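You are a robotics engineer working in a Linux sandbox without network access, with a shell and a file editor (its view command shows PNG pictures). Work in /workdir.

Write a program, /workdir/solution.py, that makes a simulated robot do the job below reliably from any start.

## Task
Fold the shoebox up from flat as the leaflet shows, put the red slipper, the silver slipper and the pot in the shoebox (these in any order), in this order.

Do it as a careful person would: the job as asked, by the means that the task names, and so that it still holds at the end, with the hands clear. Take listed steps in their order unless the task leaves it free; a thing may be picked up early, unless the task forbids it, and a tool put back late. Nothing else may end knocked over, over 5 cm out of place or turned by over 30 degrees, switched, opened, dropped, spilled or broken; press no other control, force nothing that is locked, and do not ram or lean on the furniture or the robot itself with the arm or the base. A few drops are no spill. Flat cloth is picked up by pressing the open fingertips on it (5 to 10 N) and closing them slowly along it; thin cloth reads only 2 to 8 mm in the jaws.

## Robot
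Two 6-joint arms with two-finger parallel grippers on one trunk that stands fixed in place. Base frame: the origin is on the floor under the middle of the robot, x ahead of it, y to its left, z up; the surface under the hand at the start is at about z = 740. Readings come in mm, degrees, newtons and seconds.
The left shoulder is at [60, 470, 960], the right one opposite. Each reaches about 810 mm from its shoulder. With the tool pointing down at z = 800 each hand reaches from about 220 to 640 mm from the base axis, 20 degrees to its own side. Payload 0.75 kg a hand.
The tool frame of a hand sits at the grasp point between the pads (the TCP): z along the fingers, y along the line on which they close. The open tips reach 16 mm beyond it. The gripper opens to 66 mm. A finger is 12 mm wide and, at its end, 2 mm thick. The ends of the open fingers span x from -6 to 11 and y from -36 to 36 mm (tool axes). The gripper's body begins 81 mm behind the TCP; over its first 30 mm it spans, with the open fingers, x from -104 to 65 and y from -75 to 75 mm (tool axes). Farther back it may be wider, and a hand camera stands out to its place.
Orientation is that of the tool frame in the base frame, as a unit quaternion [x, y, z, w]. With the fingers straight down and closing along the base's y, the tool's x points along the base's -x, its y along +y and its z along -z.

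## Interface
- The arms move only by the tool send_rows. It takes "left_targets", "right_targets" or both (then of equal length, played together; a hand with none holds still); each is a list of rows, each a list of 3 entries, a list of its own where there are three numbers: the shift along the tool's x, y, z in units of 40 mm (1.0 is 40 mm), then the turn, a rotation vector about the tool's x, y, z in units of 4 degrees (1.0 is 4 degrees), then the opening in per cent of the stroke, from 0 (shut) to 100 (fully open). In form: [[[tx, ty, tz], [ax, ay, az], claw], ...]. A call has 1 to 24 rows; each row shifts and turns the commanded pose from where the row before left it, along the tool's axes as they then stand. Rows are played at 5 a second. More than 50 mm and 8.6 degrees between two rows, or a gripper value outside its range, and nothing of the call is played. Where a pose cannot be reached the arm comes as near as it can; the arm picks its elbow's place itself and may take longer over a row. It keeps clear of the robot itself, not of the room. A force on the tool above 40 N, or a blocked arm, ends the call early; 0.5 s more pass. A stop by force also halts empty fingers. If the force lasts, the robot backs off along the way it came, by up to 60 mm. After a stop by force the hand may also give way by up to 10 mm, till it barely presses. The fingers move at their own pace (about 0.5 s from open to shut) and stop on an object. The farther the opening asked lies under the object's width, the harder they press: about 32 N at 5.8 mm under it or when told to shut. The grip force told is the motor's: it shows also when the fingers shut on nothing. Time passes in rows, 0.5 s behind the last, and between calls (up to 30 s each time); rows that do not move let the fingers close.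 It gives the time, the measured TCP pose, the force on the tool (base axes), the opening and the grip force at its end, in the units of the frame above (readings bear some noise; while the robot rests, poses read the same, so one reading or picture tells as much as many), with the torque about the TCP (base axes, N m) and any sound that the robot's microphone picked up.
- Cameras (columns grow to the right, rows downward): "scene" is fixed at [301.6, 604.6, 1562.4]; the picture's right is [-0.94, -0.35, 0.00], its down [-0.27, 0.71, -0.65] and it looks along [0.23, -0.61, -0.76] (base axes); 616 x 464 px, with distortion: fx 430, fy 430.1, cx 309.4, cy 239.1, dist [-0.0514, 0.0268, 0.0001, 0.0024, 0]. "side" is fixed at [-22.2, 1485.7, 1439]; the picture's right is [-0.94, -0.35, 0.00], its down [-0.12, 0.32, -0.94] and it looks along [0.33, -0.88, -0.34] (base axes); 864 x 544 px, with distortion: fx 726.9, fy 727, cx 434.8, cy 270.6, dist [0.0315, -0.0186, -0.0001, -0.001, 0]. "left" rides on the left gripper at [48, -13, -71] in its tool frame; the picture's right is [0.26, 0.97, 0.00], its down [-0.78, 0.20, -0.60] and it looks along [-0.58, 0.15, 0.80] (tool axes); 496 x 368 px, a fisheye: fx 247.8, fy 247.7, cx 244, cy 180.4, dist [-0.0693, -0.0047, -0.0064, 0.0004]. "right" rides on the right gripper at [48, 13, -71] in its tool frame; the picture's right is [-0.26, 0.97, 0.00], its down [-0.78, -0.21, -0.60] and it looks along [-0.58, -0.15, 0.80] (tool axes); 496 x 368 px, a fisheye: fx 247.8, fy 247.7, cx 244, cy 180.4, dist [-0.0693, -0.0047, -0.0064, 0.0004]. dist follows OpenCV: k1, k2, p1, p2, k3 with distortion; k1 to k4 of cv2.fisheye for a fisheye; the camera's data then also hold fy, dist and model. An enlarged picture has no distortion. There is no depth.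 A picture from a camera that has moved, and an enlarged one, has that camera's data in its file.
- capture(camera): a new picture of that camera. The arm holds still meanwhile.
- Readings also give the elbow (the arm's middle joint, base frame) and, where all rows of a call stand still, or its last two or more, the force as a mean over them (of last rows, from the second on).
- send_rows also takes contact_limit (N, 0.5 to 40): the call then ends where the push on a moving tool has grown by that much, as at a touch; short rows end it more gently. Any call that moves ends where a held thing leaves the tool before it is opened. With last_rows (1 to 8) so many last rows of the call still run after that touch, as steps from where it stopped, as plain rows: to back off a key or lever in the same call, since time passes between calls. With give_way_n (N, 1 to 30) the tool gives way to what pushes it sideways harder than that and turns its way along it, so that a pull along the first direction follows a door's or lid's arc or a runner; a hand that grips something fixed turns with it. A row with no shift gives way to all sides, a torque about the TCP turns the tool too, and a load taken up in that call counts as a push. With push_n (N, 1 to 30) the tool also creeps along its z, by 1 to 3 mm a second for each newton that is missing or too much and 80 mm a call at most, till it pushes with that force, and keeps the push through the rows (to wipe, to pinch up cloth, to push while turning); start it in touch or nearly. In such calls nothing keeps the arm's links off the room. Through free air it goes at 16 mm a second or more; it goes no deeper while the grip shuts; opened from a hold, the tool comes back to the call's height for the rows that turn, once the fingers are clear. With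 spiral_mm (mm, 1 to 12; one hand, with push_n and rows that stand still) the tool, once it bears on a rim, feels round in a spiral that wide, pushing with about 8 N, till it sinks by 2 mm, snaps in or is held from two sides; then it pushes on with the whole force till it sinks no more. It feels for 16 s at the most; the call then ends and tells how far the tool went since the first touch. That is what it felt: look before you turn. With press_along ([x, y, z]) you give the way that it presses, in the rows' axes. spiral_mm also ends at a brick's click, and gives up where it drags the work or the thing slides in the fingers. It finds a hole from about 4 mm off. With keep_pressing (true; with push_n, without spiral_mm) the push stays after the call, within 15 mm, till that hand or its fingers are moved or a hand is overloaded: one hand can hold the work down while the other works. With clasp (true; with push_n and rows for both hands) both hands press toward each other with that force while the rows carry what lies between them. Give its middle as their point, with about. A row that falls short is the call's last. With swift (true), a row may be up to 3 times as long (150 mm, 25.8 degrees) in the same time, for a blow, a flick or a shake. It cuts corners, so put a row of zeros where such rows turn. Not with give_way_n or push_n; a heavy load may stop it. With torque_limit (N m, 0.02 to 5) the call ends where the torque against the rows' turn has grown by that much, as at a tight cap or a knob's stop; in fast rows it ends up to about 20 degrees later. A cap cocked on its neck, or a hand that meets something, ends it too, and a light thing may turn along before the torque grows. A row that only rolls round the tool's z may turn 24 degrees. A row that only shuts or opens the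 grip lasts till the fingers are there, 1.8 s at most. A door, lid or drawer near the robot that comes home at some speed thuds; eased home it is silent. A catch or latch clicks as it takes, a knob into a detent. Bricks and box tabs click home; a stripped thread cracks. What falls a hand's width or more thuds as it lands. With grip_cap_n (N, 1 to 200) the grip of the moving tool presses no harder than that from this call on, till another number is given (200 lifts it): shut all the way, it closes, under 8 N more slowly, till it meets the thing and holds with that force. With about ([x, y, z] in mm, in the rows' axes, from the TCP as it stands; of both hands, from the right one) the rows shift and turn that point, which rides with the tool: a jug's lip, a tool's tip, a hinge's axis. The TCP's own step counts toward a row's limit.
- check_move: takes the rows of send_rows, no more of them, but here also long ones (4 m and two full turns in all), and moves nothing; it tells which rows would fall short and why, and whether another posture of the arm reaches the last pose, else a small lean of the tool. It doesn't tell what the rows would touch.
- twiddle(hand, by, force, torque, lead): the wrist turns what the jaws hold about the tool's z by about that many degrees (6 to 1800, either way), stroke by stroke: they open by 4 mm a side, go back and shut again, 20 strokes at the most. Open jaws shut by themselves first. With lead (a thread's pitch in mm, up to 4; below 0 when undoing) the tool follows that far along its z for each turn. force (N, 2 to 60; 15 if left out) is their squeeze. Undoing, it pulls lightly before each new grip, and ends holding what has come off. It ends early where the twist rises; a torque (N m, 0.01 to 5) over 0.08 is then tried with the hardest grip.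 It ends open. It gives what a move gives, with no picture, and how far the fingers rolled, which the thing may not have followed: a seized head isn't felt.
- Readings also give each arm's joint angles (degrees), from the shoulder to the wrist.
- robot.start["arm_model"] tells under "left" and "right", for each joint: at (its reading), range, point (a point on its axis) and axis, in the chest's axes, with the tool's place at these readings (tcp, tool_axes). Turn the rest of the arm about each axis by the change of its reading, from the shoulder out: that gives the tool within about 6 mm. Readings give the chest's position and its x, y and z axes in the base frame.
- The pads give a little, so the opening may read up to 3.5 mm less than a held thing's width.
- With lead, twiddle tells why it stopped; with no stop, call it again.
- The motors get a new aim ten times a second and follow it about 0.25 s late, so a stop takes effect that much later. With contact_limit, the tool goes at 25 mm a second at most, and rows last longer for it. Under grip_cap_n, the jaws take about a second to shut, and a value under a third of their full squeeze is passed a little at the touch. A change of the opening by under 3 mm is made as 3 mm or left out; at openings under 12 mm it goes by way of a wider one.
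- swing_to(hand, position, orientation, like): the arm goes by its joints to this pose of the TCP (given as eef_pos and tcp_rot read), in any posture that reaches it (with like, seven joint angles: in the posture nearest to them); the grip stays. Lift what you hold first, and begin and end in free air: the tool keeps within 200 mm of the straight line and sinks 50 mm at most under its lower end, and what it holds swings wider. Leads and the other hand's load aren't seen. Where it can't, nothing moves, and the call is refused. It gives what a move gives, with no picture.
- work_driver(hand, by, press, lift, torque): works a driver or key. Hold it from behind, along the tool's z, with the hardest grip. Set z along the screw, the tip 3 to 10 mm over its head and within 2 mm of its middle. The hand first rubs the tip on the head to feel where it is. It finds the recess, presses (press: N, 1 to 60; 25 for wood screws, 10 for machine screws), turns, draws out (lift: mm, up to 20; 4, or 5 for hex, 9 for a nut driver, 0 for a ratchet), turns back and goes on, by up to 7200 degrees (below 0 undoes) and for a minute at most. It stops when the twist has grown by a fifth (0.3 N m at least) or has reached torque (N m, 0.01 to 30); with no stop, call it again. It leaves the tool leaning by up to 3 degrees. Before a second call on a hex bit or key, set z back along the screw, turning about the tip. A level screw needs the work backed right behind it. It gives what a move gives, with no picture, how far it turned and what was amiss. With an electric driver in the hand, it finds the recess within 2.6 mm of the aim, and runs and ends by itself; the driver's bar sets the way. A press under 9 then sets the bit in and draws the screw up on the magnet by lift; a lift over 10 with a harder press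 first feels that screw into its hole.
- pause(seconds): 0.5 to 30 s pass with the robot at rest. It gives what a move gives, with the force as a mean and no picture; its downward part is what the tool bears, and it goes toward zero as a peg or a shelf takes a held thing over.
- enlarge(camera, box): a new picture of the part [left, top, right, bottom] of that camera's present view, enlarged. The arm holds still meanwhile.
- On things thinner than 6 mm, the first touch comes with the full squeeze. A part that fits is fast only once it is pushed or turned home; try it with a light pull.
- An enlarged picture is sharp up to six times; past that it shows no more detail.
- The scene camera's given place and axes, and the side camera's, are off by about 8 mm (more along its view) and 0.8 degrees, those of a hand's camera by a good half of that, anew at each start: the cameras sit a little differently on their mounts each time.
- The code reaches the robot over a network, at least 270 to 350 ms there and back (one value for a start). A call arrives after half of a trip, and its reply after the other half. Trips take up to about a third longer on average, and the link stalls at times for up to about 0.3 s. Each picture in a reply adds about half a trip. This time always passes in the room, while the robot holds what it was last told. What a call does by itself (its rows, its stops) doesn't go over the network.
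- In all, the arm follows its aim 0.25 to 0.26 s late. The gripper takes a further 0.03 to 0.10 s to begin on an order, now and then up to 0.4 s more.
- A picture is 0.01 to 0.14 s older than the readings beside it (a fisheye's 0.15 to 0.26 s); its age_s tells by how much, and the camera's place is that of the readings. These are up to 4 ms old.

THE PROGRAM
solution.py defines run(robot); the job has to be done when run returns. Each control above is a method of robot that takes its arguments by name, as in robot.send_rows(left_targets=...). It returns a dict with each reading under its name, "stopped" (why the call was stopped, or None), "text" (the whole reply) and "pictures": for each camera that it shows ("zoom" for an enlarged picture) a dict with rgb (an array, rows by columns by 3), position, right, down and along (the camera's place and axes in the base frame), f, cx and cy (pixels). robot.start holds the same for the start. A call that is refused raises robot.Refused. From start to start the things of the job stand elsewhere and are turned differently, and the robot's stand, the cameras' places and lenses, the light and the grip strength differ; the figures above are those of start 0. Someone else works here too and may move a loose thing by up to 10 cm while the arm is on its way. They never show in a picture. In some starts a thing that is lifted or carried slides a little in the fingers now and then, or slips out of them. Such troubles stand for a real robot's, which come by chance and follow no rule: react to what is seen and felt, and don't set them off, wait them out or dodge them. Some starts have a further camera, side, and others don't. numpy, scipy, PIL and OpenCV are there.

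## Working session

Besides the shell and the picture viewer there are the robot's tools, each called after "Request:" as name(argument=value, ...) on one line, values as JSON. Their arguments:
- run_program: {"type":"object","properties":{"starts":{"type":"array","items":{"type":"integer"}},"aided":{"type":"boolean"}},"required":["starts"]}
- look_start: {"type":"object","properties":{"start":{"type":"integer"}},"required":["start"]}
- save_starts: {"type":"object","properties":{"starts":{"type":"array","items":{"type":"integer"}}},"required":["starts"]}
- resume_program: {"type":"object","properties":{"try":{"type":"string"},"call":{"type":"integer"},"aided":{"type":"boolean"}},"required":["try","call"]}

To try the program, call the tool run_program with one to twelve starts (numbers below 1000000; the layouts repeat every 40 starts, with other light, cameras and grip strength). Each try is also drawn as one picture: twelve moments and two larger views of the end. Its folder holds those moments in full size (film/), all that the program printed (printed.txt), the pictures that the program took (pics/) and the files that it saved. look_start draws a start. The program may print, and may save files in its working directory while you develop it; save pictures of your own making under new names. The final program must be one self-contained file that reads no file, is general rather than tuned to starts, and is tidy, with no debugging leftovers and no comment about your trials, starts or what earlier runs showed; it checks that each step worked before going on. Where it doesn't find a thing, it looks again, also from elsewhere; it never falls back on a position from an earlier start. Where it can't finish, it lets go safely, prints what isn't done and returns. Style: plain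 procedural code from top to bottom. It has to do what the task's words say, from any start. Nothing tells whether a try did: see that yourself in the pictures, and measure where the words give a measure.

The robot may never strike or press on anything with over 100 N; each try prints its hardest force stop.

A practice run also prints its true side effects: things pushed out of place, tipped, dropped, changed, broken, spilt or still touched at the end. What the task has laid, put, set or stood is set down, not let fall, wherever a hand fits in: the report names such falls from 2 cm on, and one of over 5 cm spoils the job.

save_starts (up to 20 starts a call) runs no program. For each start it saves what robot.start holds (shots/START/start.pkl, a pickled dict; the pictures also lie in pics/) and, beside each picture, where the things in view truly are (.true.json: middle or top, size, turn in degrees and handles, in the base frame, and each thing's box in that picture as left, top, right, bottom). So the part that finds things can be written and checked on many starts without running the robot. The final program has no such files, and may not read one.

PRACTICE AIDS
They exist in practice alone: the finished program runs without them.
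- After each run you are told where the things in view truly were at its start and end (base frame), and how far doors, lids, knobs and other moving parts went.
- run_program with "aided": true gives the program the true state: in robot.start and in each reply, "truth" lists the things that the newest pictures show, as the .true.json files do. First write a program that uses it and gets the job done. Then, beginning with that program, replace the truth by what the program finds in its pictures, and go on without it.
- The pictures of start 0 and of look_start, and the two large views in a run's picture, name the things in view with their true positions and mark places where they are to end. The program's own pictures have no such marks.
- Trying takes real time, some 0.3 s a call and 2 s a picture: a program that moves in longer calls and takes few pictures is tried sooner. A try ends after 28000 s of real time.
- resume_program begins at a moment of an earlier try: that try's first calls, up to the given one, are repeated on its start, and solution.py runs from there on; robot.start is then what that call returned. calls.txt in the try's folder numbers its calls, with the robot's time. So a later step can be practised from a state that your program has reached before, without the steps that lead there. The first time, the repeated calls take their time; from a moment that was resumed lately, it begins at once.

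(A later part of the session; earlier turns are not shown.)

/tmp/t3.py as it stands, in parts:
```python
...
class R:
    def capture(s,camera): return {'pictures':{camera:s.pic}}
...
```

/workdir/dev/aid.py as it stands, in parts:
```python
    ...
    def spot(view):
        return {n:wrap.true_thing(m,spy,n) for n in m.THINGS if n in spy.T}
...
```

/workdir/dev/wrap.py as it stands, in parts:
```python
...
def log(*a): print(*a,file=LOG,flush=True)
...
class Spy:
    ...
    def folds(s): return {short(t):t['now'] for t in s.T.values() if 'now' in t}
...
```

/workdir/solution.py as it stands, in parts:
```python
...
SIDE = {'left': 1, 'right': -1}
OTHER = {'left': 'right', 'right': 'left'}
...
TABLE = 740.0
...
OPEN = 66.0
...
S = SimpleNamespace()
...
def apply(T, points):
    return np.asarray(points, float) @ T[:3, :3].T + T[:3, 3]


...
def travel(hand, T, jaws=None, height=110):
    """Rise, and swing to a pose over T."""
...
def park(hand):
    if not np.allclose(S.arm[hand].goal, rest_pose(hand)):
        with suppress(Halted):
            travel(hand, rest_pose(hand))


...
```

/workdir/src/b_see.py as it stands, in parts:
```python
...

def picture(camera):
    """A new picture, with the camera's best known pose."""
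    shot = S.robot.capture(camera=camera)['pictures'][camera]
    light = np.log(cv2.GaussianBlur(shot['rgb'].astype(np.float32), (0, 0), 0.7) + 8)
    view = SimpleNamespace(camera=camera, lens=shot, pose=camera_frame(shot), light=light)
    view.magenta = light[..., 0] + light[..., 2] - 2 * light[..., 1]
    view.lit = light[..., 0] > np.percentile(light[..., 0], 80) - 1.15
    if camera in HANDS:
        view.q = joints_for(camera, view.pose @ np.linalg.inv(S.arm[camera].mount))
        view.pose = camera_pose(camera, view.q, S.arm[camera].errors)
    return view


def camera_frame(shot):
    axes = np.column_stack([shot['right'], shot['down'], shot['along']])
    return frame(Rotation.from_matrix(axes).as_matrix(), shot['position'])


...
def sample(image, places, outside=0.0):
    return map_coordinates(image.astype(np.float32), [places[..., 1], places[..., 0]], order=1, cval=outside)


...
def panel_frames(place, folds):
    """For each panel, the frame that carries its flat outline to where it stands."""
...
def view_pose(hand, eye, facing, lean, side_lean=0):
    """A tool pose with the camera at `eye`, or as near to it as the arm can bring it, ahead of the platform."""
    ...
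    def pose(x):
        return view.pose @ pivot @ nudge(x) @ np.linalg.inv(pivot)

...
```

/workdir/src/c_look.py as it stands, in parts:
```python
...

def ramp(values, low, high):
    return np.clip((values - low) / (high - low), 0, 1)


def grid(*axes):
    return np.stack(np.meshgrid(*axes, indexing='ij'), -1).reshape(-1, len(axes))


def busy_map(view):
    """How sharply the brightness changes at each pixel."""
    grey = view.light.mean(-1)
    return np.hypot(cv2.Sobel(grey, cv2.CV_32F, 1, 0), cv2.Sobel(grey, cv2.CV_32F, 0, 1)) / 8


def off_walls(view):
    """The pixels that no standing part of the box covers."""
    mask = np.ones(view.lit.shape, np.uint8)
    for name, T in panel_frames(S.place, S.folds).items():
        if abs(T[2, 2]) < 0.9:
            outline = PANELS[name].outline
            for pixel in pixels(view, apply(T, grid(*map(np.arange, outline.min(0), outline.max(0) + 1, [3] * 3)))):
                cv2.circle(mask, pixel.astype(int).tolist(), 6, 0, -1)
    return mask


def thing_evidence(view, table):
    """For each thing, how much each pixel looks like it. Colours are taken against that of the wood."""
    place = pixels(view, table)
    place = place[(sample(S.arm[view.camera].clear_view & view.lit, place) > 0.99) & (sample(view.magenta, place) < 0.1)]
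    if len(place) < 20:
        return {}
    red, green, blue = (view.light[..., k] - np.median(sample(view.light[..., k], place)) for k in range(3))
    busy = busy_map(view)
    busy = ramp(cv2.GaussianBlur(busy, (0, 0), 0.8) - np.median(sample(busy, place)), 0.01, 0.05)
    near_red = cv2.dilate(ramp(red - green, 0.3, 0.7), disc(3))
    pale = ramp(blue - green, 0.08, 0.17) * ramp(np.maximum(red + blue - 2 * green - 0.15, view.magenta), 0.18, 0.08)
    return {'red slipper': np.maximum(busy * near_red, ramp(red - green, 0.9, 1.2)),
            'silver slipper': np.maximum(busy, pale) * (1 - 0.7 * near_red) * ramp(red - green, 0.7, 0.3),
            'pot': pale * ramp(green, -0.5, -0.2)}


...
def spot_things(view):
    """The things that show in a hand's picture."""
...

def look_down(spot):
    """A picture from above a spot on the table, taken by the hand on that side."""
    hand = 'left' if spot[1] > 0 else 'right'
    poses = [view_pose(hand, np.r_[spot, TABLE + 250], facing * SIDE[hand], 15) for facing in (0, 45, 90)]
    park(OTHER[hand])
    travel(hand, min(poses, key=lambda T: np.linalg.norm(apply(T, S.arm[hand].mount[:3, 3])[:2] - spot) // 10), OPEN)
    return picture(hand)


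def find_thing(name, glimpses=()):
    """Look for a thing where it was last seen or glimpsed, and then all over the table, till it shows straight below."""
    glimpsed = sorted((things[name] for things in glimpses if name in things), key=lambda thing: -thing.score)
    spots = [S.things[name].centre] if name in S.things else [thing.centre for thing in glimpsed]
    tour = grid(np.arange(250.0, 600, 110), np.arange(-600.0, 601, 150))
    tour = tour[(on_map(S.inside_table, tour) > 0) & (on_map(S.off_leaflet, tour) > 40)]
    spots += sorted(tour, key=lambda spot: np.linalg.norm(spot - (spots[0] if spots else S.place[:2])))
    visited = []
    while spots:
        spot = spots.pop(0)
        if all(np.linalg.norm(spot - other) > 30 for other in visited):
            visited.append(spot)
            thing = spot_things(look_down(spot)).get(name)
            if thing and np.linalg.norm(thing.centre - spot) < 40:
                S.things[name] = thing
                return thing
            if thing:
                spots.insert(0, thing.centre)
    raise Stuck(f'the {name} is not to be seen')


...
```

```bash
cd /workdir; mkdir -p dev/src_054 && cp src/*.py dev/src_054/; python - <<'EOF'
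import sys; sys.path.insert(0,'tools'); from sub import sub
sub('b_see.py','''def picture(camera):
    """A new picture, with the camera's best known pose."""
    shot = S.robot.capture(camera=camera)['pictures'][camera]
    light = np.log(cv2.GaussianBlur(shot['rgb'].astype(np.float32), (0, 0), 0.7) + 8)
    view = SimpleNamespace(camera=camera, lens=shot, pose=camera_frame(shot), light=light)
    view.magenta = light[..., 0] + light[..., 2] - 2 * light[..., 1]
    view.lit = light[..., 0] > np.percentile(light[..., 0], 80) - 1.15
''','''def ramp(values, low, high):
    return np.clip((values - low) / (high - low), 0, 1)


def glare_in(shot):
    """How far a picture is overexposed, from 0 to 1."""
    return ramp(np.percentile(shot['rgb'][..., 1], 75), 230, 248)


def picture(camera):
    """A new picture, with the camera's best known pose. Where the camera overexposes, the darkest of a few is kept."""
    shots = []
    while len(shots) < 4 and all(glare_in(shot) > 0.5 for shot in shots):
        shots.append(S.robot.capture(camera=camera)['pictures'][camera])
    shot = min(shots, key=lambda shot: shot['rgb'].mean())
    light = np.log(cv2.GaussianBlur(shot['rgb'].astype(np.float32), (0, 0), 0.7) + 8)
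    view = SimpleNamespace(camera=camera, lens=shot, pose=camera_frame(shot), light=light, glare=glare_in(shot))
    red, green, blue = np.moveaxis(light, -1, 0)
    # Red is the first colour to be cut off; on the wood and on the box alike it is truly brighter than green.
    unclipped = np.where(red > np.log(258), np.maximum(red, green + 0.13 * view.glare), red)
    view.magenta = unclipped + blue - 2 * green
    view.lit = red > np.percentile(red, 80) - 1.15
''')
sub('c_look.py','''def ramp(values, low, high):
    return np.clip((values - low) / (high - low), 0, 1)


''','')
sub('c_look.py','''    """The pixels that no standing part of the box covers."""
    mask = np.ones(view.lit.shape, np.uint8)
    for name, T in panel_frames(S.place, S.folds).items():
        if abs(T[2, 2]) < 0.9:
''','''    """The pixels that no standing part of the box covers, nor the unfinished blank where glare shows it white."""
    mask = np.ones(view.lit.shape, np.uint8)
    for name, T in panel_frames(S.place, S.folds).items():
        if abs(T[2, 2]) < 0.9 or view.glare > 0.5 and S.folds['left outer'] < 45:
''')
sub('c_look.py','''    pale = ramp(blue - green, 0.08, 0.17) * ramp(np.maximum(red + blue - 2 * green - 0.15, view.magenta), 0.18, 0.08)
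''','''    pink = view.light @ [1, -2, 1] + max(0, -np.median(sample(view.magenta, place)) - 0.15)
    pale = ramp(blue - green, 0.08, 0.17) * ramp(pink, 0.18, 0.08)
''')
sub('c_look.py','''def look_down(spot):
    """A picture from above a spot on the table, taken by the hand on that side."""
    hand = 'left' if spot[1] > 0 else 'right'
    poses = [view_pose(hand, np.r_[spot, TABLE + 250], facing * SIDE[hand], 15) for facing in (0, 45, 90)]
    park(OTHER[hand])
    travel(hand, min(poses, key=lambda T: np.linalg.norm(apply(T, S.arm[hand].mount[:3, 3])[:2] - spot) // 10), OPEN)
    return picture(hand)
''','''def look_down(spot, choice):
    """A picture from above a spot on the table, taken by the hand on that side in its best, second or third pose."""
    hand = 'left' if spot[1] > 0 else 'right'
    poses = [view_pose(hand, np.r_[spot, TABLE + 250], facing * SIDE[hand], 15) for facing in (0, 45, 90)]
    poses.sort(key=lambda T: np.linalg.norm(apply(T, S.arm[hand].mount[:3, 3])[:2] - spot) // 10)
    park(OTHER[hand])
    travel(hand, poses[choice], OPEN)
    return picture(hand)
''')
sub('c_look.py','''    spots = [S.things[name].centre] if name in S.things else [thing.centre for thing in glimpsed]
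''','''    spots = [S.things[name].centre] * 3 if name in S.things else [thing.centre for thing in glimpsed]
''')
sub('c_look.py','''        if all(np.linalg.norm(spot - other) > 30 for other in visited):
            visited.append(spot)
            thing = spot_things(look_down(spot)).get(name)
''','''        visits = sum(np.linalg.norm(spot - other) < 30 for other in visited)
        if visits < 3:
            visited.append(spot)
            thing = spot_things(look_down(spot, visits)).get(name)
''')
sub('g_run.py','tries=5','tries=6')
EOF
grep -n "magenta\|\.light" src/*.py | cut -c1-150; cp dev/sol_dev.py solution.py; python /tmp/t3.py runs/054_start88 49 51 53 55 57 59 63 65 67 69 73 75 79 83 85
```

```text
src/b_see.py:27:    view.magenta = unclipped + blue - 2 * green
src/b_see.py:193:    return sample(np.clip((view.magenta - 0.05) / 0.1, -1, 1) * view.lit, pixels(view, points))
src/b_see.py:222:        magenta, lit = np.minimum(sample(view.magenta, line), 0.45), sample(view.lit, line) > 0.5
src/b_see.py:224:        fall = (magenta[:, :-6] - magenta[:, 6:]) * visible * (magenta[:, 6:] < 0.15)
src/b_see.py:351:        red, green, blue = (sample(view.light[..., k], place) for k in range(3))
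src/b_see.py:380:            colourful = np.ptp(view.light, axis=-1)
src/c_look.py:34:    grey = view.light.mean(-1)
src/c_look.py:52:    place = place[(sample(S.arm[view.camera].clear_view & view.lit, place) > 0.99) & (sample(view.magenta, place) < 0.1)]
src/c_look.py:55:    red, green, blue = (view.light[..., k] - np.median(sample(view.light[..., k], place)) for k in range(3))
src/c_look.py:59:    pink = view.light @ [1, -2, 1] + max(0, -np.median(sample(view.magenta, place)) - 0.15)
49 {'pot': (array([ 580., -289.]), np.float32(0.76))}
 pot px [326 250] [254.5 254.3 254.5] 0.13061464309692283
51 {'silver slipper': (array([ 444., -334.]), np.float32(1.02)), 'pot': (array([ 597., -348.]), np.float32(0.71))}
 pot px [327 217] [254.4 254.7 254.4] 0.1291765022277822
53 {'pot': (array([ 580., -286.]), np.float32(0.89))}
 pot px [289 207] [254.3 254.2 251.5] 0.11735237121581932
55 {'silver slipper': (array([ 456., -327.]), np.float32(0.65)), 'pot': (array([ 580., -286.]), np.float32(0.78))}
 pot px [258  87] [254.6 254.4 254.7] 0.1301688003540029
57 {'silver slipper': (array([ 443., -331.]), np.float32(0.98)), 'pot': (array([ 481., -292.]), np.float32(0.73))}
 pot px [296 201] [254.2 254.3 254.3] 0.13131893157958885
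59 {'silver slipper': (array([ 445., -331.]), np.float32(0.75)), 'pot': (array([ 579., -286.]), np.float32(0.87))}
 pot px [298 221] [254.2 254.3 254.3] 0.13038528442382713
63 {'pot': (array([ 578., -286.]), np.float32(0.88))}
 pot px [277 254] [254.2 254.3 240.2] 0.06383164511786532
65 {'silver slipper': (array([ 447., -347.]), np.float32(0.81)), 'pot': (array([ 601., -412.]), np.float32(0.71))}
 pot px [419 170] [77.2 56.1 36.4] -0.029157638549804688
67 {'silver slipper': (array([ 443., -333.]), np.float32(0.87)), 'pot': (array([ 584., -288.]), np.float32(0.85))}
 pot px [308 276] [254.3 254.5 254.5] 0.09385312610202234
69 {}
 pot px [195 292] [254.1 254.2 254. ] 0.13008630752563377
73 {}
 pot px [356 274] [254.2 254.2 254.1] 0.1297406005859365
75 {}
 pot px [379 287] [52.1 40.9 29.8] -0.05995774269104004
79 {'silver slipper': (array([ 288., -144.]), np.float32(0.71)), 'pot': (array([ 318., -276.]), np.float32(0.75))}
 pot px [312 321] [254.4 254.2 254.1] 0.13248336791992088
83 {'silver slipper': (array([253., -57.]), np.float32(0.69)), 'pot': (array([ 405., -275.]), np.float32(0.72))}
 pot px [219 332] [254.  254.2 254.3] 0.12639415740966697
85 {}
 pot px [278 335] [254.3 254.4 254.4] 0.13003385543823143
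```

Request:
run_program(starts=[88,33,1076,1064,36,1015,1024,19], aided=true)

```text
start 88: the program ran to its end; ended at 922 s after 529 calls; force stops 0; side effects: none; picture: runs/061_start88/film.png
truly, at the start (base frame, mm): shoebox middle [434.0, -37.0, 741.0], turned -63.0 degrees; red slipper middle [361.0, 325.0, 758.0], turned 12.0 degrees; shoebox inside top [438.0, -35.0, 742.0], turned -63.0 degrees; silver slipper middle [445.0, -330.0, 758.0], turned -157.0 degrees; pot middle [583.0, -286.0, 759.0], turned -98.0 degrees; shoebox left inner wall middle [346.0, 138.0, 741.0], turned to 0.0 degrees (shut 90.0, open 0.0); shoebox left wall top middle [360.0, 111.0, 741.0], turned to 0.0 degrees (shut 90.0, open 0.0); shoebox left outer wall middle [374.0, 83.0, 741.0], turned to 0.0 degrees (shut 90.0, open 0.0); shoebox left front ear middle [280.0, 40.0, 741.0], turned to 0.0 degrees (shut 90.0, open 0.0); shoebox left back ear middle [464.0, 132.0, 741.0], turned to 0.0 degrees (shut 90.0, open 0.0); shoebox right front ear middle [404.0, -206.0, 741.0], turned to 0.0 degrees (shut 90.0, open 0.0); shoebox front wall middle [341.0, -84.0, 741.0], turned to 0.0 degrees (shut 90.0, open 0.0); shoebox right outer wall middle [495.0, -157.0, 741.0], turned to 0.0 degrees (shut 90.0, open 0.0); shoebox right wall top middle [509.0, -185.0, 741.0], turned to 0.0 degrees (shut 90.0, open 0.0); shoebox right inner wall middle [522.0, -212.0, 741.0], turned to 0.0 degrees (shut 90.0, open 0.0); shoebox back wall middle [528.0, 10.0, 741.0], turned to 0.0 degrees (shut 90.0, open 0.0)
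truly, at the end (base frame, mm): shoebox middle [360.0, -13.0, 741.0], turned -82.0 degrees; red slipper middle [353.0, 39.0, 760.0], turned 98.0 degrees; shoebox inside top [364.0, -12.0, 742.0], turned -82.0 degrees; silver slipper middle [361.0, -28.0, 760.0], turned -81.0 degrees; pot middle [370.0, -85.0, 761.0], turned -100.0 degrees; shoebox right wall top middle [374.0, -115.0, 798.0], turned to 89.1 degrees (shut 90.0, open 0.0); shoebox right front ear middle [332.0, -121.0, 768.0], turned to 89.6 degrees (shut 90.0, open 0.0); shoebox right outer wall middle [374.0, -118.0, 770.0], turned to 89.5 degrees (shut 90.0, open 0.0); shoebox right inner wall middle [374.0, -113.0, 770.0], turned to 90.1 degrees (shut 90.0, open 0.0); shoebox left wall top middle [347.0, 90.0, 798.0], turned to 88.1 degrees (shut 90.0, open 0.0); shoebox right back ear middle [416.0, -110.0, 768.0], turned to 89.6 degrees (shut 90.0, open 0.0); shoebox left outer wall middle [346.0, 93.0, 770.0], turned to 89.5 degrees (shut 90.0, open 0.0); shoebox left back ear middle [388.0, 96.0, 768.0], turned to 89.6 degrees (shut 90.0, open 0.0); shoebox left inner wall middle [347.0, 87.0, 770.0], turned to 91.2 degrees (shut 90.0, open 0.0); shoebox left front ear middle [305.0, 85.0, 768.0], turned to 89.6 degrees (shut 90.0, open 0.0); shoebox front wall middle [285.0, -23.0, 770.0], turned to 89.3 degrees (shut 90.0, open 0.0)
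truly, parts that move: shoebox left inner wall turns from 90 (shut) to 0 (open) degrees: 0 at the start, -0.1 to 105.7 on the way, 91.2 at the end; shoebox left wall top turns from 90 (shut) to 0 (open) degrees: 0 at the start, 0 to 104 on the way, 88.1 at the end; shoebox left outer wall turns from 90 (shut) to 0 (open) degrees: 0 at the start, -0.1 to 90.4 on the way, 89.5 at the end; shoebox left front ear turns from 90 (shut) to 0 (open) degrees: 0 at the start, -72.3 to 159.6 on the way, 89.6 at the end; shoebox left back ear turns from 90 (shut) to 0 (open) degrees: 0 at the start, -73.5 to 158.5 on the way, 89.6 at the end; shoebox right front ear turns from 90 (shut) to 0 (open) degrees: 0 at the start, -72.3 to 159.6 on the way, 89.6 at the end; shoebox front wall turns from 90 (shut) to 0 (open) degrees: 0 at the start, 0 to 162 on the way, 89.3 at the end; shoebox right outer wall turns from 90 (shut) to 0 (open) degrees: 0 at the start, -0.1 to 90.4 on the way, 89.5 at the end

start 33: the program ran to its end; ended at 801 s after 390 calls; force stops 0; side effects: none; picture: runs/061_start33/film.png
truly, at the start (base frame, mm): shoebox middle [410.0, -52.0, 741.0], turned -84.0 degrees; red slipper middle [387.0, 236.0, 758.0], turned -94.0 degrees; shoebox inside top [414.0, -52.0, 742.0], turned -84.0 degrees; silver slipper middle [392.0, -346.0, 758.0], turned -74.0 degrees; pot middle [575.0, -335.0, 759.0], turned -74.0 degrees; shoebox left outer wall middle [396.0, 82.0, 741.0], turned to 0.0 degrees (shut 90.0, open 0.0); shoebox right inner wall middle [429.0, -247.0, 741.0], turned to 0.0 degrees (shut 90.0, open 0.0); shoebox left wall top middle [393.0, 112.0, 741.0], turned to 0.0 degrees (shut 90.0, open 0.0); shoebox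 left front ear middle [293.0, 74.0, 741.0], turned to 0.0 degrees (shut 90.0, open 0.0); shoebox left inner wall middle [390.0, 142.0, 741.0], turned to 0.0 degrees (shut 90.0, open 0.0); shoebox right wall top middle [426.0, -217.0, 741.0], turned to 0.0 degrees (shut 90.0, open 0.0); shoebox right front ear middle [321.0, -200.0, 741.0], turned to 0.0 degrees (shut 90.0, open 0.0); shoebox right outer wall middle [423.0, -186.0, 741.0], turned to 0.0 degrees (shut 90.0, open 0.0); shoebox left back ear middle [498.0, 95.0, 741.0], turned to 0.0 degrees (shut 90.0, open 0.0); shoebox front wall middle [306.0, -63.0, 741.0], turned to 0.0 degrees (shut 90.0, open 0.0); shoebox right back ear middle [526.0, -179.0, 741.0], turned to 0.0 degrees (shut 90.0, open 0.0)
truly, at the end (base frame, mm): shoebox middle [366.0, -12.0, 741.0], turned -83.0 degrees; red slipper middle [357.0, 38.0, 760.0], turned -83.0 degrees; shoebox inside top [370.0, -11.0, 742.0], turned -83.0 degrees; silver slipper middle [368.0, -27.0, 760.0], turned -84.0 degrees; pot middle [373.0, -86.0, 761.0], turned -76.0 degrees; shoebox right wall top middle [378.0, -115.0, 798.0], turned to 88.2 degrees (shut 90.0, open 0.0); shoebox right front ear middle [337.0, -120.0, 768.0], turned to 89.6 degrees (shut 90.0, open 0.0); shoebox left wall top middle [353.0, 91.0, 798.0], turned to 90.4 degrees (shut 90.0, open 0.0); shoebox right outer wall middle [379.0, -117.0, 770.0], turned to 89.5 degrees (shut 90.0, open 0.0); shoebox right inner wall middle [378.0, -112.0, 770.0], turned to 91.1 degrees (shut 90.0, open 0.0); shoebox left outer wall middle [353.0, 94.0, 770.0], turned to 89.5 degrees (shut 90.0, open 0.0); shoebox left back ear middle [395.0, 96.0, 768.0], turned to 89.6 degrees (shut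 90.0, open 0.0); shoebox left inner wall middle [353.0, 89.0, 770.0], turned to 88.9 degrees (shut 90.0, open 0.0); shoebox right back ear middle [420.0, -109.0, 768.0], turned to 89.6 degrees (shut 90.0, open 0.0); shoebox left front ear middle [311.0, 86.0, 768.0], turned to 89.6 degrees (shut 90.0, open 0.0); shoebox front wall middle [290.0, -21.0, 770.0], turned to 89.4 degrees (shut 90.0, open 0.0)
truly, parts that move: shoebox left outer wall turns from 90 (shut) to 0 (open) degrees: 0 at the start, -0.1 to 90.4 on the way, 89.5 at the end; shoebox right inner wall turns from 90 (shut) to 0 (open) degrees: 0 at the start, 0 to 106.3 on the way, 91.1 at the end; shoebox left wall top turns from 90 (shut) to 0 (open) degrees: 0 at the start, 0 to 104.1 on the way, 90.4 at the end; shoebox left front ear turns from 90 (shut) to 0 (open) degrees: 0 at the start, -71.6 to 160.3 on the way, 89.6 at the end; shoebox left inner wall turns from 90 (shut) to 0 (open) degrees: 0 at the start, -0.1 to 96.3 on the way, 88.9 at the end; shoebox right wall top turns from 90 (shut) to 0 (open) degrees: 0 at the start, 0 to 103.7 on the way, 88.2 at the end; shoebox right front ear turns from 90 (shut) to 0 (open) degrees: 0 at the start, -71.6 to 159.7 on the way, 89.6 at the end; shoebox right outer wall turns from 90 (shut) to 0 (open) degrees: 0 at the start, -0.1 to 90.4 on the way, 89.5 at the end

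start 1076: the program ran to its end; ended at 873 s after 420 calls; force stops 0; side effects: none; picture: runs/061_start1076/film.png
truly, at the start (base frame, mm): shoebox middle [485.0, -129.0, 741.0], turned -83.0 degrees; red slipper middle [398.0, 194.0, 758.0], turned 101.0 degrees; shoebox inside top [489.0, -128.0, 742.0], turned -83.0 degrees; silver slipper middle [441.0, -468.0, 758.0], turned -162.0 degrees; pot middle [556.0, -438.0, 759.0], turned -96.0 degrees; shoebox left front ear middle [366.0, -4.0, 741.0], turned to 0.0 degrees (shut 90.0, open 0.0); shoebox front wall middle [381.0, -141.0, 741.0], turned to 0.0 degrees (shut 90.0, open 0.0); shoebox left outer wall middle [469.0, 5.0, 741.0], turned to 0.0 degrees (shut 90.0, open 0.0); shoebox left wall top middle [465.0, 35.0, 741.0], turned to 0.0 degrees (shut 90.0, open 0.0); shoebox left inner wall middle [462.0, 66.0, 741.0], turned to 0.0 degrees (shut 90.0, open 0.0); shoebox right front ear middle [398.0, -278.0, 741.0], turned to 0.0 degrees (shut 90.0, open 0.0); shoebox left back ear middle [571.0, 20.0, 741.0], turned to 0.0 degrees (shut 90.0, open 0.0); shoebox right inner wall middle [508.0, -323.0, 741.0], turned to 0.0 degrees (shut 90.0, open 0.0); shoebox right wall top middle [504.0, -293.0, 741.0], turned to 0.0 degrees (shut 90.0, open 0.0); shoebox right outer wall middle [500.0, -262.0, 741.0], turned to 0.0 degrees (shut 90.0, open 0.0); shoebox back wall middle [588.0, -117.0, 741.0], turned to 0.0 degrees (shut 90.0, open 0.0)
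truly, at the end (base frame, mm): shoebox middle [368.0, 2.0, 741.0], turned -85.0 degrees; red slipper middle [364.0, 52.0, 760.0], turned 95.0 degrees; shoebox inside top [372.0, 2.0, 742.0], turned -85.0 degrees; silver slipper middle [367.0, -14.0, 760.0], turned -84.0 degrees; pot middle [372.0, -69.0, 761.0], turned -101.0 degrees; shoebox left wall top middle [358.0, 105.0, 798.0], turned to 87.8 degrees (shut 90.0, open 0.0); shoebox right wall top middle [377.0, -102.0, 798.0], turned to 87.8 degrees (shut 90.0, open 0.0); shoebox left outer wall middle [358.0, 107.0, 770.0], turned to 89.5 degrees (shut 90.0, open 0.0); shoebox right front ear middle [335.0, -105.0, 768.0], turned to 89.6 degrees (shut 90.0, open 0.0); shoebox left inner wall middle [359.0, 102.0, 770.0], turned to 91.4 degrees (shut 90.0, open 0.0); shoebox left front ear middle [317.0, 101.0, 768.0], turned to 89.6 degrees (shut 90.0, open 0.0); shoebox left back ear middle [400.0, 109.0, 768.0], turned to 89.6 degrees (shut 90.0, open 0.0); shoebox right outer wall middle [377.0, -104.0, 770.0], turned to 89.5 degrees (shut 90.0, open 0.0); shoebox right inner wall middle [377.0, -99.0, 770.0], turned to 91.5 degrees (shut 90.0, open 0.0); shoebox right back ear middle [419.0, -98.0, 768.0], turned to 89.6 degrees (shut 90.0, open 0.0); shoebox front wall middle [292.0, -5.0, 770.0], turned to 89.4 degrees (shut 90.0, open 0.0)
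truly, parts that move: shoebox left front ear turns from 90 (shut) to 0 (open) degrees: 0 at the start, -73.4 to 159.8 on the way, 89.6 at the end; shoebox front wall turns from 90 (shut) to 0 (open) degrees: 0 at the start, 0 to 162.7 on the way, 89.4 at the end; shoebox left outer wall turns from 90 (shut) to 0 (open) degrees: 0 at the start, -0.1 to 90.4 on the way, 89.5 at the end; shoebox left wall top turns from 90 (shut) to 0 (open) degrees: 0 at the start, -0.2 to 103.7 on the way, 87.8 at the end; shoebox left inner wall turns from 90 (shut) to 0 (open) degrees: 0 at the start, 0 to 106.8 on the way, 91.4 at the end; shoebox right front ear turns from 90 (shut) to 0 (open) degrees: 0 at the start, -73.4 to 159.2 on the way, 89.6 at the end; shoebox left back ear turns from 90 (shut) to 0 (open) degrees: 0 at the start, -73.7 to 158.3 on the way, 89.6 at the end; shoebox right inner wall turns from 90 (shut) to 0 (open) degrees: 0 at the start, 0 to 99.7 on the way, 91.5 at the end

start 1064: the program ran to its end; ended at 787 s after 350 calls; force stops 0; side effects: none; picture: runs/061_start1064/film.png
truly, at the start (base frame, mm): shoebox middle [475.0, -89.0, 741.0], turned -89.0 degrees; red slipper middle [352.0, 223.0, 758.0], turned 113.0 degrees; shoebox inside top [479.0, -89.0, 742.0], turned -89.0 degrees; silver slipper middle [405.0, -381.0, 758.0], turned 101.0 degrees; pot middle [562.0, -386.0, 759.0], turned -104.0 degrees; shoebox left front ear middle [369.0, 46.0, 741.0], turned to 0.0 degrees (shut 90.0, open 0.0); shoebox left wall top middle [472.0, 76.0, 741.0], turned to 0.0 degrees (shut 90.0, open 0.0); shoebox left outer wall middle [472.0, 45.0, 741.0], turned to 0.0 degrees (shut 90.0, open 0.0); shoebox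 left inner wall middle [471.0, 106.0, 741.0], turned to 0.0 degrees (shut 90.0, open 0.0); shoebox front wall middle [371.0, -92.0, 741.0], turned to 0.0 degrees (shut 90.0, open 0.0); shoebox right front ear middle [375.0, -229.0, 741.0], turned to 0.0 degrees (shut 90.0, open 0.0); shoebox right inner wall middle [479.0, -285.0, 741.0], turned to 0.0 degrees (shut 90.0, open 0.0); shoebox right wall top middle [478.0, -255.0, 741.0], turned to 0.0 degrees (shut 90.0, open 0.0); shoebox right outer wall middle [478.0, -224.0, 741.0], turned to 0.0 degrees (shut 90.0, open 0.0); shoebox left back ear middle [575.0, 50.0, 741.0], turned to 0.0 degrees (shut 90.0, open 0.0); shoebox right back ear middle [581.0, -225.0, 741.0], turned to 0.0 degrees (shut 90.0, open 0.0)
truly, at the end (base frame, mm): shoebox middle [368.0, -1.0, 741.0], turned -83.0 degrees; red slipper middle [363.0, 48.0, 760.0], turned 98.0 degrees; shoebox inside top [372.0, 0.0, 742.0], turned -83.0 degrees; silver slipper middle [368.0, -15.0, 760.0], turned 97.0 degrees; pot middle [377.0, -72.0, 761.0], turned -108.0 degrees; shoebox left wall top middle [356.0, 102.0, 798.0], turned to 88.8 degrees (shut 90.0, open 0.0); shoebox right wall top middle [380.0, -104.0, 798.0], turned to 87.2 degrees (shut 90.0, open 0.0); shoebox right front ear middle [338.0, -108.0, 768.0], turned to 89.6 degrees (shut 90.0, open 0.0); shoebox left outer wall middle [356.0, 105.0, 770.0], turned to 89.5 degrees (shut 90.0, open 0.0); shoebox right outer wall middle [380.0, -106.0, 770.0], turned to 89.5 degrees (shut 90.0, open 0.0); shoebox left inner wall middle [356.0, 100.0, 770.0], turned to 90.5 degrees (shut 90.0, open 0.0); shoebox left back ear middle [398.0, 107.0, 768.0], turned to 89.6 degrees (shut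 90.0, open 0.0); shoebox left front ear middle [314.0, 98.0, 768.0], turned to 89.6 degrees (shut 90.0, open 0.0); shoebox right inner wall middle [379.0, -101.0, 770.0], turned to 92.0 degrees (shut 90.0, open 0.0); shoebox right back ear middle [421.0, -99.0, 768.0], turned to 89.6 degrees (shut 90.0, open 0.0); shoebox front wall middle [292.0, -9.0, 770.0], turned to 89.4 degrees (shut 90.0, open 0.0)
truly, parts that move: shoebox left front ear turns from 90 (shut) to 0 (open) degrees: 0 at the start, -73.7 to 159.8 on the way, 89.6 at the end; shoebox left wall top turns from 90 (shut) to 0 (open) degrees: 0 at the start, 0 to 103.9 on the way, 88.8 at the end; shoebox left outer wall turns from 90 (shut) to 0 (open) degrees: 0 at the start, -0.1 to 90.6 on the way, 89.5 at the end; shoebox left inner wall turns from 90 (shut) to 0 (open) degrees: 0 at the start, 0 to 105.9 on the way, 90.5 at the end; shoebox front wall turns from 90 (shut) to 0 (open) degrees: 0 at the start, 0 to 162.8 on the way, 89.4 at the end; shoebox right front ear turns from 90 (shut) to 0 (open) degrees: 0 at the start, -73.7 to 159.4 on the way, 89.6 at the end; shoebox right inner wall turns from 90 (shut) to 0 (open) degrees: 0 at the start, 0 to 106.3 on the way, 92 at the end; shoebox right wall top turns from 90 (shut) to 0 (open) degrees: 0 at the start, 0 to 101.9 on the way, 87.2 at the end

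start 36: the program ran to its end; ended at 812 s after 358 calls; force stops 0; side effects: none; picture: runs/061_start36/film.png
truly, at the start (base frame, mm): shoebox middle [485.0, -129.0, 741.0], turned -83.0 degrees; red slipper middle [398.0, 194.0, 758.0], turned 101.0 degrees; shoebox inside top [489.0, -128.0, 742.0], turned -83.0 degrees; silver slipper middle [441.0, -468.0, 758.0], turned -162.0 degrees; pot middle [556.0, -438.0, 759.0], turned -96.0 degrees; shoebox left front ear middle [366.0, -4.0, 741.0], turned to 0.0 degrees (shut 90.0, open 0.0); shoebox left wall top middle [465.0, 35.0, 741.0], turned to 0.0 degrees (shut 90.0, open 0.0); shoebox left inner wall middle [462.0, 66.0, 741.0], turned to 0.0 degrees (shut 90.0, open 0.0); shoebox left outer wall middle [469.0, 5.0, 741.0], turned to 0.0 degrees (shut 90.0, open 0.0); shoebox front wall middle [381.0, -141.0, 741.0], turned to 0.0 degrees (shut 90.0, open 0.0); shoebox right inner wall middle [508.0, -323.0, 741.0], turned to 0.0 degrees (shut 90.0, open 0.0); shoebox right front ear middle [398.0, -278.0, 741.0], turned to 0.0 degrees (shut 90.0, open 0.0); shoebox right wall top middle [504.0, -293.0, 741.0], turned to 0.0 degrees (shut 90.0, open 0.0); shoebox left back ear middle [571.0, 20.0, 741.0], turned to 0.0 degrees (shut 90.0, open 0.0); shoebox right outer wall middle [500.0, -262.0, 741.0], turned to 0.0 degrees (shut 90.0, open 0.0); shoebox back wall middle [588.0, -117.0, 741.0], turned to 0.0 degrees (shut 90.0, open 0.0)
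truly, at the end (base frame, mm): shoebox middle [369.0, -8.0, 741.0], turned -83.0 degrees; red slipper middle [365.0, 41.0, 760.0], turned 98.0 degrees; shoebox inside top [373.0, -7.0, 742.0], turned -83.0 degrees; silver slipper middle [371.0, -23.0, 760.0], turned -82.0 degrees; pot middle [378.0, -80.0, 761.0], turned -99.0 degrees; shoebox right wall top middle [381.0, -111.0, 798.0], turned to 87.6 degrees (shut 90.0, open 0.0); shoebox left wall top middle [356.0, 95.0, 798.0], turned to 89.6 degrees (shut 90.0, open 0.0); shoebox right front ear middle [340.0, -116.0, 768.0], turned to 89.6 degrees (shut 90.0, open 0.0); shoebox right outer wall middle [382.0, -113.0, 770.0], turned to 89.5 degrees (shut 90.0, open 0.0); shoebox right inner wall middle [381.0, -108.0, 770.0], turned to 91.7 degrees (shut 90.0, open 0.0); shoebox left outer wall middle [355.0, 98.0, 770.0], turned to 89.5 degrees (shut 90.0, open 0.0); shoebox left inner wall middle [356.0, 93.0, 770.0], turned to 89.7 degrees (shut 90.0, open 0.0); shoebox left back ear middle [397.0, 100.0, 768.0], turned to 89.6 degrees (shut 90.0, open 0.0); shoebox left front ear middle [314.0, 90.0, 768.0], turned to 89.6 degrees (shut 90.0, open 0.0); shoebox right back ear middle [423.0, -105.0, 768.0], turned to 89.6 degrees (shut 90.0, open 0.0); shoebox front wall middle [293.0, -17.0, 770.0], turned to 89.4 degrees (shut 90.0, open 0.0)
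truly, parts that move: shoebox left front ear turns from 90 (shut) to 0 (open) degrees: 0 at the start, -72.3 to 160.7 on the way, 89.6 at the end; shoebox left wall top turns from 90 (shut) to 0 (open) degrees: 0 at the start, -0.1 to 103.9 on the way, 89.6 at the end; shoebox left inner wall turns from 90 (shut) to 0 (open) degrees: 0 at the start, 0 to 105.5 on the way, 89.7 at the end; shoebox left outer wall turns from 90 (shut) to 0 (open) degrees: 0 at the start, -0.1 to 90.4 on the way, 89.5 at the end; shoebox front wall turns from 90 (shut) to 0 (open) degrees: 0 at the start, 0 to 162.8 on the way, 89.4 at the end; shoebox right inner wall turns from 90 (shut) to 0 (open) degrees: 0 at the start, 0 to 106.1 on the way, 91.7 at the end; shoebox right front ear turns from 90 (shut) to 0 (open) degrees: 0 at the start, -72.3 to 159.1 on the way, 89.6 at the end; shoebox right wall top turns from 90 (shut) to 0 (open) degrees: 0 at the start, 0 to 100.9 on the way, 87.6 at the end

start 1015: the program ran to its end; ended at 815 s after 370 calls; force stops 0; side effects: none; picture: runs/061_start1015/film.png
truly, at the start (base frame, mm): shoebox middle [380.0, -45.0, 741.0], turned -69.0 degrees; red slipper middle [363.0, 299.0, 758.0], turned -64.0 degrees; shoebox inside top [384.0, -44.0, 742.0], turned -69.0 degrees; silver slipper middle [367.0, -363.0, 758.0], turned -170.0 degrees; pot middle [444.0, -342.0, 759.0], turned -106.0 degrees; shoebox right inner wall middle [450.0, -228.0, 741.0], turned to 0.0 degrees (shut 90.0, open 0.0); shoebox left outer wall middle [332.0, 80.0, 741.0], turned to 0.0 degrees (shut 90.0, open 0.0); shoebox right wall top middle [439.0, -200.0, 741.0], turned to 0.0 degrees (shut 90.0, open 0.0); shoebox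 left wall top middle [321.0, 109.0, 741.0], turned to 0.0 degrees (shut 90.0, open 0.0); shoebox left inner wall middle [311.0, 138.0, 741.0], turned to 0.0 degrees (shut 90.0, open 0.0); shoebox left back ear middle [428.0, 120.0, 741.0], turned to 0.0 degrees (shut 90.0, open 0.0); shoebox right outer wall middle [428.0, -171.0, 741.0], turned to 0.0 degrees (shut 90.0, open 0.0); shoebox right front ear middle [333.0, -211.0, 741.0], turned to 0.0 degrees (shut 90.0, open 0.0); shoebox left front ear middle [235.0, 47.0, 741.0], turned to 0.0 degrees (shut 90.0, open 0.0); shoebox back wall middle [478.0, -8.0, 741.0], turned to 0.0 degrees (shut 90.0, open 0.0); shoebox front wall middle [282.0, -83.0, 741.0], turned to 0.0 degrees (shut 90.0, open 0.0)
truly, at the end (base frame, mm): shoebox middle [368.0, -4.0, 741.0], turned -83.0 degrees; red slipper middle [359.0, 47.0, 760.0], turned -82.0 degrees; shoebox inside top [372.0, -3.0, 742.0], turned -83.0 degrees; silver slipper middle [367.0, -19.0, 760.0], turned -82.0 degrees; pot middle [376.0, -72.0, 761.0], turned -108.0 degrees; shoebox right wall top middle [381.0, -107.0, 798.0], turned to 86.7 degrees (shut 90.0, open 0.0); shoebox left wall top middle [355.0, 99.0, 798.0], turned to 88.0 degrees (shut 90.0, open 0.0); shoebox right front ear middle [339.0, -112.0, 768.0], turned to 89.6 degrees (shut 90.0, open 0.0); shoebox right outer wall middle [381.0, -109.0, 770.0], turned to 89.5 degrees (shut 90.0, open 0.0); shoebox left outer wall middle [354.0, 101.0, 770.0], turned to 89.5 degrees (shut 90.0, open 0.0); shoebox right inner wall middle [381.0, -104.0, 770.0], turned to 92.5 degrees (shut 90.0, open 0.0); shoebox left back ear middle [396.0, 104.0, 768.0], turned to 89.6 degrees (shut 90.0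, open 0.0); shoebox left inner wall middle [355.0, 96.0, 770.0], turned to 91.3 degrees (shut 90.0, open 0.0); shoebox left front ear middle [313.0, 94.0, 768.0], turned to 89.6 degrees (shut 90.0, open 0.0); shoebox right back ear middle [423.0, -101.0, 768.0], turned to 89.6 degrees (shut 90.0, open 0.0); shoebox front wall middle [292.0, -14.0, 770.0], turned to 89.3 degrees (shut 90.0, open 0.0)
truly, parts that move: shoebox right inner wall turns from 90 (shut) to 0 (open) degrees: 0 at the start, 0 to 105.7 on the way, 92.5 at the end; shoebox left outer wall turns from 90 (shut) to 0 (open) degrees: 0 at the start, -0.1 to 90.4 on the way, 89.5 at the end; shoebox right wall top turns from 90 (shut) to 0 (open) degrees: 0 at the start, 0 to 100.9 on the way, 86.7 at the end; shoebox left wall top turns from 90 (shut) to 0 (open) degrees: 0 at the start, 0 to 102.5 on the way, 88 at the end; shoebox left inner wall turns from 90 (shut) to 0 (open) degrees: 0 at the start, 0 to 105.1 on the way, 91.3 at the end; shoebox left back ear turns from 90 (shut) to 0 (open) degrees: 0 at the start, -74.8 to 158.2 on the way, 89.6 at the end; shoebox right outer wall turns from 90 (shut) to 0 (open) degrees: 0 at the start, -0.1 to 90.4 on the way, 89.5 at the end; shoebox right front ear turns from 90 (shut) to 0 (open) degrees: 0 at the start, -70.1 to 159.4 on the way, 89.6 at the end

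start 1024: the program ran to its end; ended at 876 s after 393 calls; force stops 1, the hardest at 40 N; side effects: none; picture: runs/061_start1024/film.png
truly, at the start (base frame, mm): shoebox middle [475.0, -89.0, 741.0], turned -89.0 degrees; red slipper middle [352.0, 223.0, 758.0], turned 113.0 degrees; shoebox inside top [479.0, -89.0, 742.0], turned -89.0 degrees; silver slipper middle [405.0, -381.0, 758.0], turned 101.0 degrees; pot middle [562.0, -386.0, 759.0], turned -104.0 degrees; shoebox right front ear middle [375.0, -229.0, 741.0], turned to 0.0 degrees (shut 90.0, open 0.0); shoebox right inner wall middle [479.0, -285.0, 741.0], turned to 0.0 degrees (shut 90.0, open 0.0); shoebox right wall top middle [478.0, -255.0, 741.0], turned to 0.0 degrees (shut 90.0, open 0.0); shoebox right outer wall middle [478.0, -224.0, 741.0], turned to 0.0 degrees (shut 90.0, open 0.0); shoebox left front ear middle [369.0, 46.0, 741.0], turned to 0.0 degrees (shut 90.0, open 0.0); shoebox front wall middle [371.0, -92.0, 741.0], turned to 0.0 degrees (shut 90.0, open 0.0); shoebox right back ear middle [581.0, -225.0, 741.0], turned to 0.0 degrees (shut 90.0, open 0.0); shoebox left outer wall middle [472.0, 45.0, 741.0], turned to 0.0 degrees (shut 90.0, open 0.0); shoebox left wall top middle [472.0, 76.0, 741.0], turned to 0.0 degrees (shut 90.0, open 0.0); shoebox left inner wall middle [471.0, 106.0, 741.0], turned to 0.0 degrees (shut 90.0, open 0.0); shoebox back wall middle [580.0, -87.0, 741.0], turned to 0.0 degrees (shut 90.0, open 0.0)
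truly, at the end (base frame, mm): shoebox middle [372.0, -8.0, 741.0], turned -84.0 degrees; red slipper middle [370.0, 40.0, 760.0], turned 97.0 degrees; shoebox inside top [376.0, -7.0, 742.0], turned -84.0 degrees; silver slipper middle [373.0, -21.0, 760.0], turned 97.0 degrees; pot middle [378.0, -79.0, 761.0], turned -109.0 degrees; shoebox right wall top middle [383.0, -111.0, 798.0], turned to 88.9 degrees (shut 90.0, open 0.0); shoebox right front ear middle [341.0, -115.0, 768.0], turned to 89.6 degrees (shut 90.0, open 0.0); shoebox left wall top middle [362.0, 95.0, 798.0], turned to 88.1 degrees (shut 90.0, open 0.0); shoebox right outer wall middle [383.0, -113.0, 770.0], turned to 89.5 degrees (shut 90.0, open 0.0); shoebox right inner wall middle [383.0, -108.0, 770.0], turned to 90.4 degrees (shut 90.0, open 0.0); shoebox left outer wall middle [361.0, 98.0, 770.0], turned to 89.5 degrees (shut 90.0, open 0.0); shoebox left inner wall middle [362.0, 93.0, 770.0], turned to 91.2 degrees (shut 90.0, open 0.0); shoebox left front ear middle [320.0, 91.0, 768.0], turned to 89.6 degrees (shut 90.0, open 0.0); shoebox right back ear middle [424.0, -107.0, 768.0], turned to 89.6 degrees (shut 90.0, open 0.0); shoebox left back ear middle [403.0, 100.0, 768.0], turned to 89.6 degrees (shut 90.0, open 0.0); shoebox front wall middle [296.0, -16.0, 770.0], turned to 89.4 degrees (shut 90.0, open 0.0)
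truly, parts that move: shoebox right front ear turns from 90 (shut) to 0 (open) degrees: 0 at the start, -74 to 159.1 on the way, 89.6 at the end; shoebox right inner wall turns from 90 (shut) to 0 (open) degrees: 0 at the start, 0 to 97.1 on the way, 90.4 at the end; shoebox right wall top turns from 90 (shut) to 0 (open) degrees: 0 at the start, 0 to 103.9 on the way, 88.9 at the end; shoebox right outer wall turns from 90 (shut) to 0 (open) degrees: 0 at the start, -0.1 to 90.5 on the way, 89.5 at the end; shoebox left front ear turns from 90 (shut) to 0 (open) degrees: 0 at the start, -74 to 159.4 on the way, 89.6 at the end; shoebox front wall turns from 90 (shut) to 0 (open) degrees: 0 at the start, 0 to 163 on the way, 89.4 at the end; shoebox right back ear turns from 90 (shut) to 0 (open) degrees: 0 at the start, -74 to 158.3 on the way, 89.6 at the end; shoebox left outer wall turns from 90 (shut) to 0 (open) degrees: 0 at the start, -0.1 to 90.4 on the way, 89.5 at the end

start 19: the program ran to its end; ended at 825 s after 374 calls; force stops 0; side effects: none; picture: runs/061_start19/film.png
truly, at the start (base frame, mm): shoebox middle [375.0, 20.0, 741.0], turned -95.0 degrees; red slipper middle [308.0, 323.0, 758.0], turned -141.0 degrees; shoebox inside top [379.0, 19.0, 742.0], turned -95.0 degrees; silver slipper middle [336.0, -303.0, 758.0], turned -120.0 degrees; pot middle [512.0, -290.0, 759.0], turned -93.0 degrees; shoebox right inner wall middle [359.0, -175.0, 741.0], turned to 0.0 degrees (shut 90.0, open 0.0); shoebox right wall top middle [362.0, -145.0, 741.0], turned to 0.0 degrees (shut 90.0, open 0.0); shoebox right outer wall middle [364.0, -114.0, 741.0], turned to 0.0 degrees (shut 90.0, open 0.0); shoebox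 front wall middle [271.0, 28.0, 741.0], turned to 0.0 degrees (shut 90.0, open 0.0); shoebox left front ear middle [283.0, 165.0, 741.0], turned to 0.0 degrees (shut 90.0, open 0.0); shoebox right back ear middle [467.0, -126.0, 741.0], turned to 0.0 degrees (shut 90.0, open 0.0); shoebox right front ear middle [261.0, -109.0, 741.0], turned to 0.0 degrees (shut 90.0, open 0.0); shoebox left outer wall middle [386.0, 154.0, 741.0], turned to 0.0 degrees (shut 90.0, open 0.0); shoebox left wall top middle [388.0, 184.0, 741.0], turned to 0.0 degrees (shut 90.0, open 0.0); shoebox left inner wall middle [391.0, 215.0, 741.0], turned to 0.0 degrees (shut 90.0, open 0.0); shoebox back wall middle [479.0, 11.0, 741.0], turned to 0.0 degrees (shut 90.0, open 0.0)
truly, at the end (base frame, mm): shoebox middle [359.0, -5.0, 741.0], turned -84.0 degrees; red slipper middle [351.0, 44.0, 760.0], turned -83.0 degrees; shoebox inside top [363.0, -4.0, 742.0], turned -84.0 degrees; silver slipper middle [359.0, -21.0, 760.0], turned -83.0 degrees; pot middle [367.0, -77.0, 761.0], turned -96.0 degrees; shoebox right wall top middle [370.0, -108.0, 798.0], turned to 88.2 degrees (shut 90.0, open 0.0); shoebox left wall top middle [347.0, 98.0, 798.0], turned to 88.0 degrees (shut 90.0, open 0.0); shoebox right front ear middle [328.0, -112.0, 768.0], turned to 89.6 degrees (shut 90.0, open 0.0); shoebox right outer wall middle [370.0, -110.0, 770.0], turned to 89.5 degrees (shut 90.0, open 0.0); shoebox left outer wall middle [347.0, 101.0, 770.0], turned to 89.5 degrees (shut 90.0, open 0.0); shoebox right inner wall middle [370.0, -105.0, 770.0], turned to 91.0 degrees (shut 90.0, open 0.0); shoebox left back ear middle [389.0, 103.0, 768.0], turned to 89.6 degrees (shut 90.0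, open 0.0); shoebox left inner wall middle [347.0, 95.0, 770.0], turned to 91.2 degrees (shut 90.0, open 0.0); shoebox left front ear middle [305.0, 93.0, 768.0], turned to 89.6 degrees (shut 90.0, open 0.0); shoebox right back ear middle [412.0, -103.0, 768.0], turned to 89.6 degrees (shut 90.0, open 0.0); shoebox front wall middle [283.0, -13.0, 770.0], turned to 89.4 degrees (shut 90.0, open 0.0)
truly, parts that move: shoebox right inner wall turns from 90 (shut) to 0 (open) degrees: 0 at the start, 0 to 105 on the way, 91 at the end; shoebox right wall top turns from 90 (shut) to 0 (open) degrees: 0 at the start, 0 to 101 on the way, 88.2 at the end; shoebox right outer wall turns from 90 (shut) to 0 (open) degrees: 0 at the start, -0.1 to 90.4 on the way, 89.5 at the end; shoebox front wall turns from 90 (shut) to 0 (open) degrees: 0 at the start, 0 to 161.7 on the way, 89.4 at the end; shoebox left front ear turns from 90 (shut) to 0 (open) degrees: 0 at the start, -71.6 to 159.1 on the way, 89.6 at the end; shoebox right back ear turns from 90 (shut) to 0 (open) degrees: 0 at the start, -73.6 to 158 on the way, 89.6 at the end; shoebox right front ear turns from 90 (shut) to 0 (open) degrees: 0 at the start, -71.6 to 159.7 on the way, 89.6 at the end; shoebox left outer wall turns from 90 (shut) to 0 (open) degrees: 0 at the start, -0.1 to 90.4 on the way, 89.5 at the end
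```

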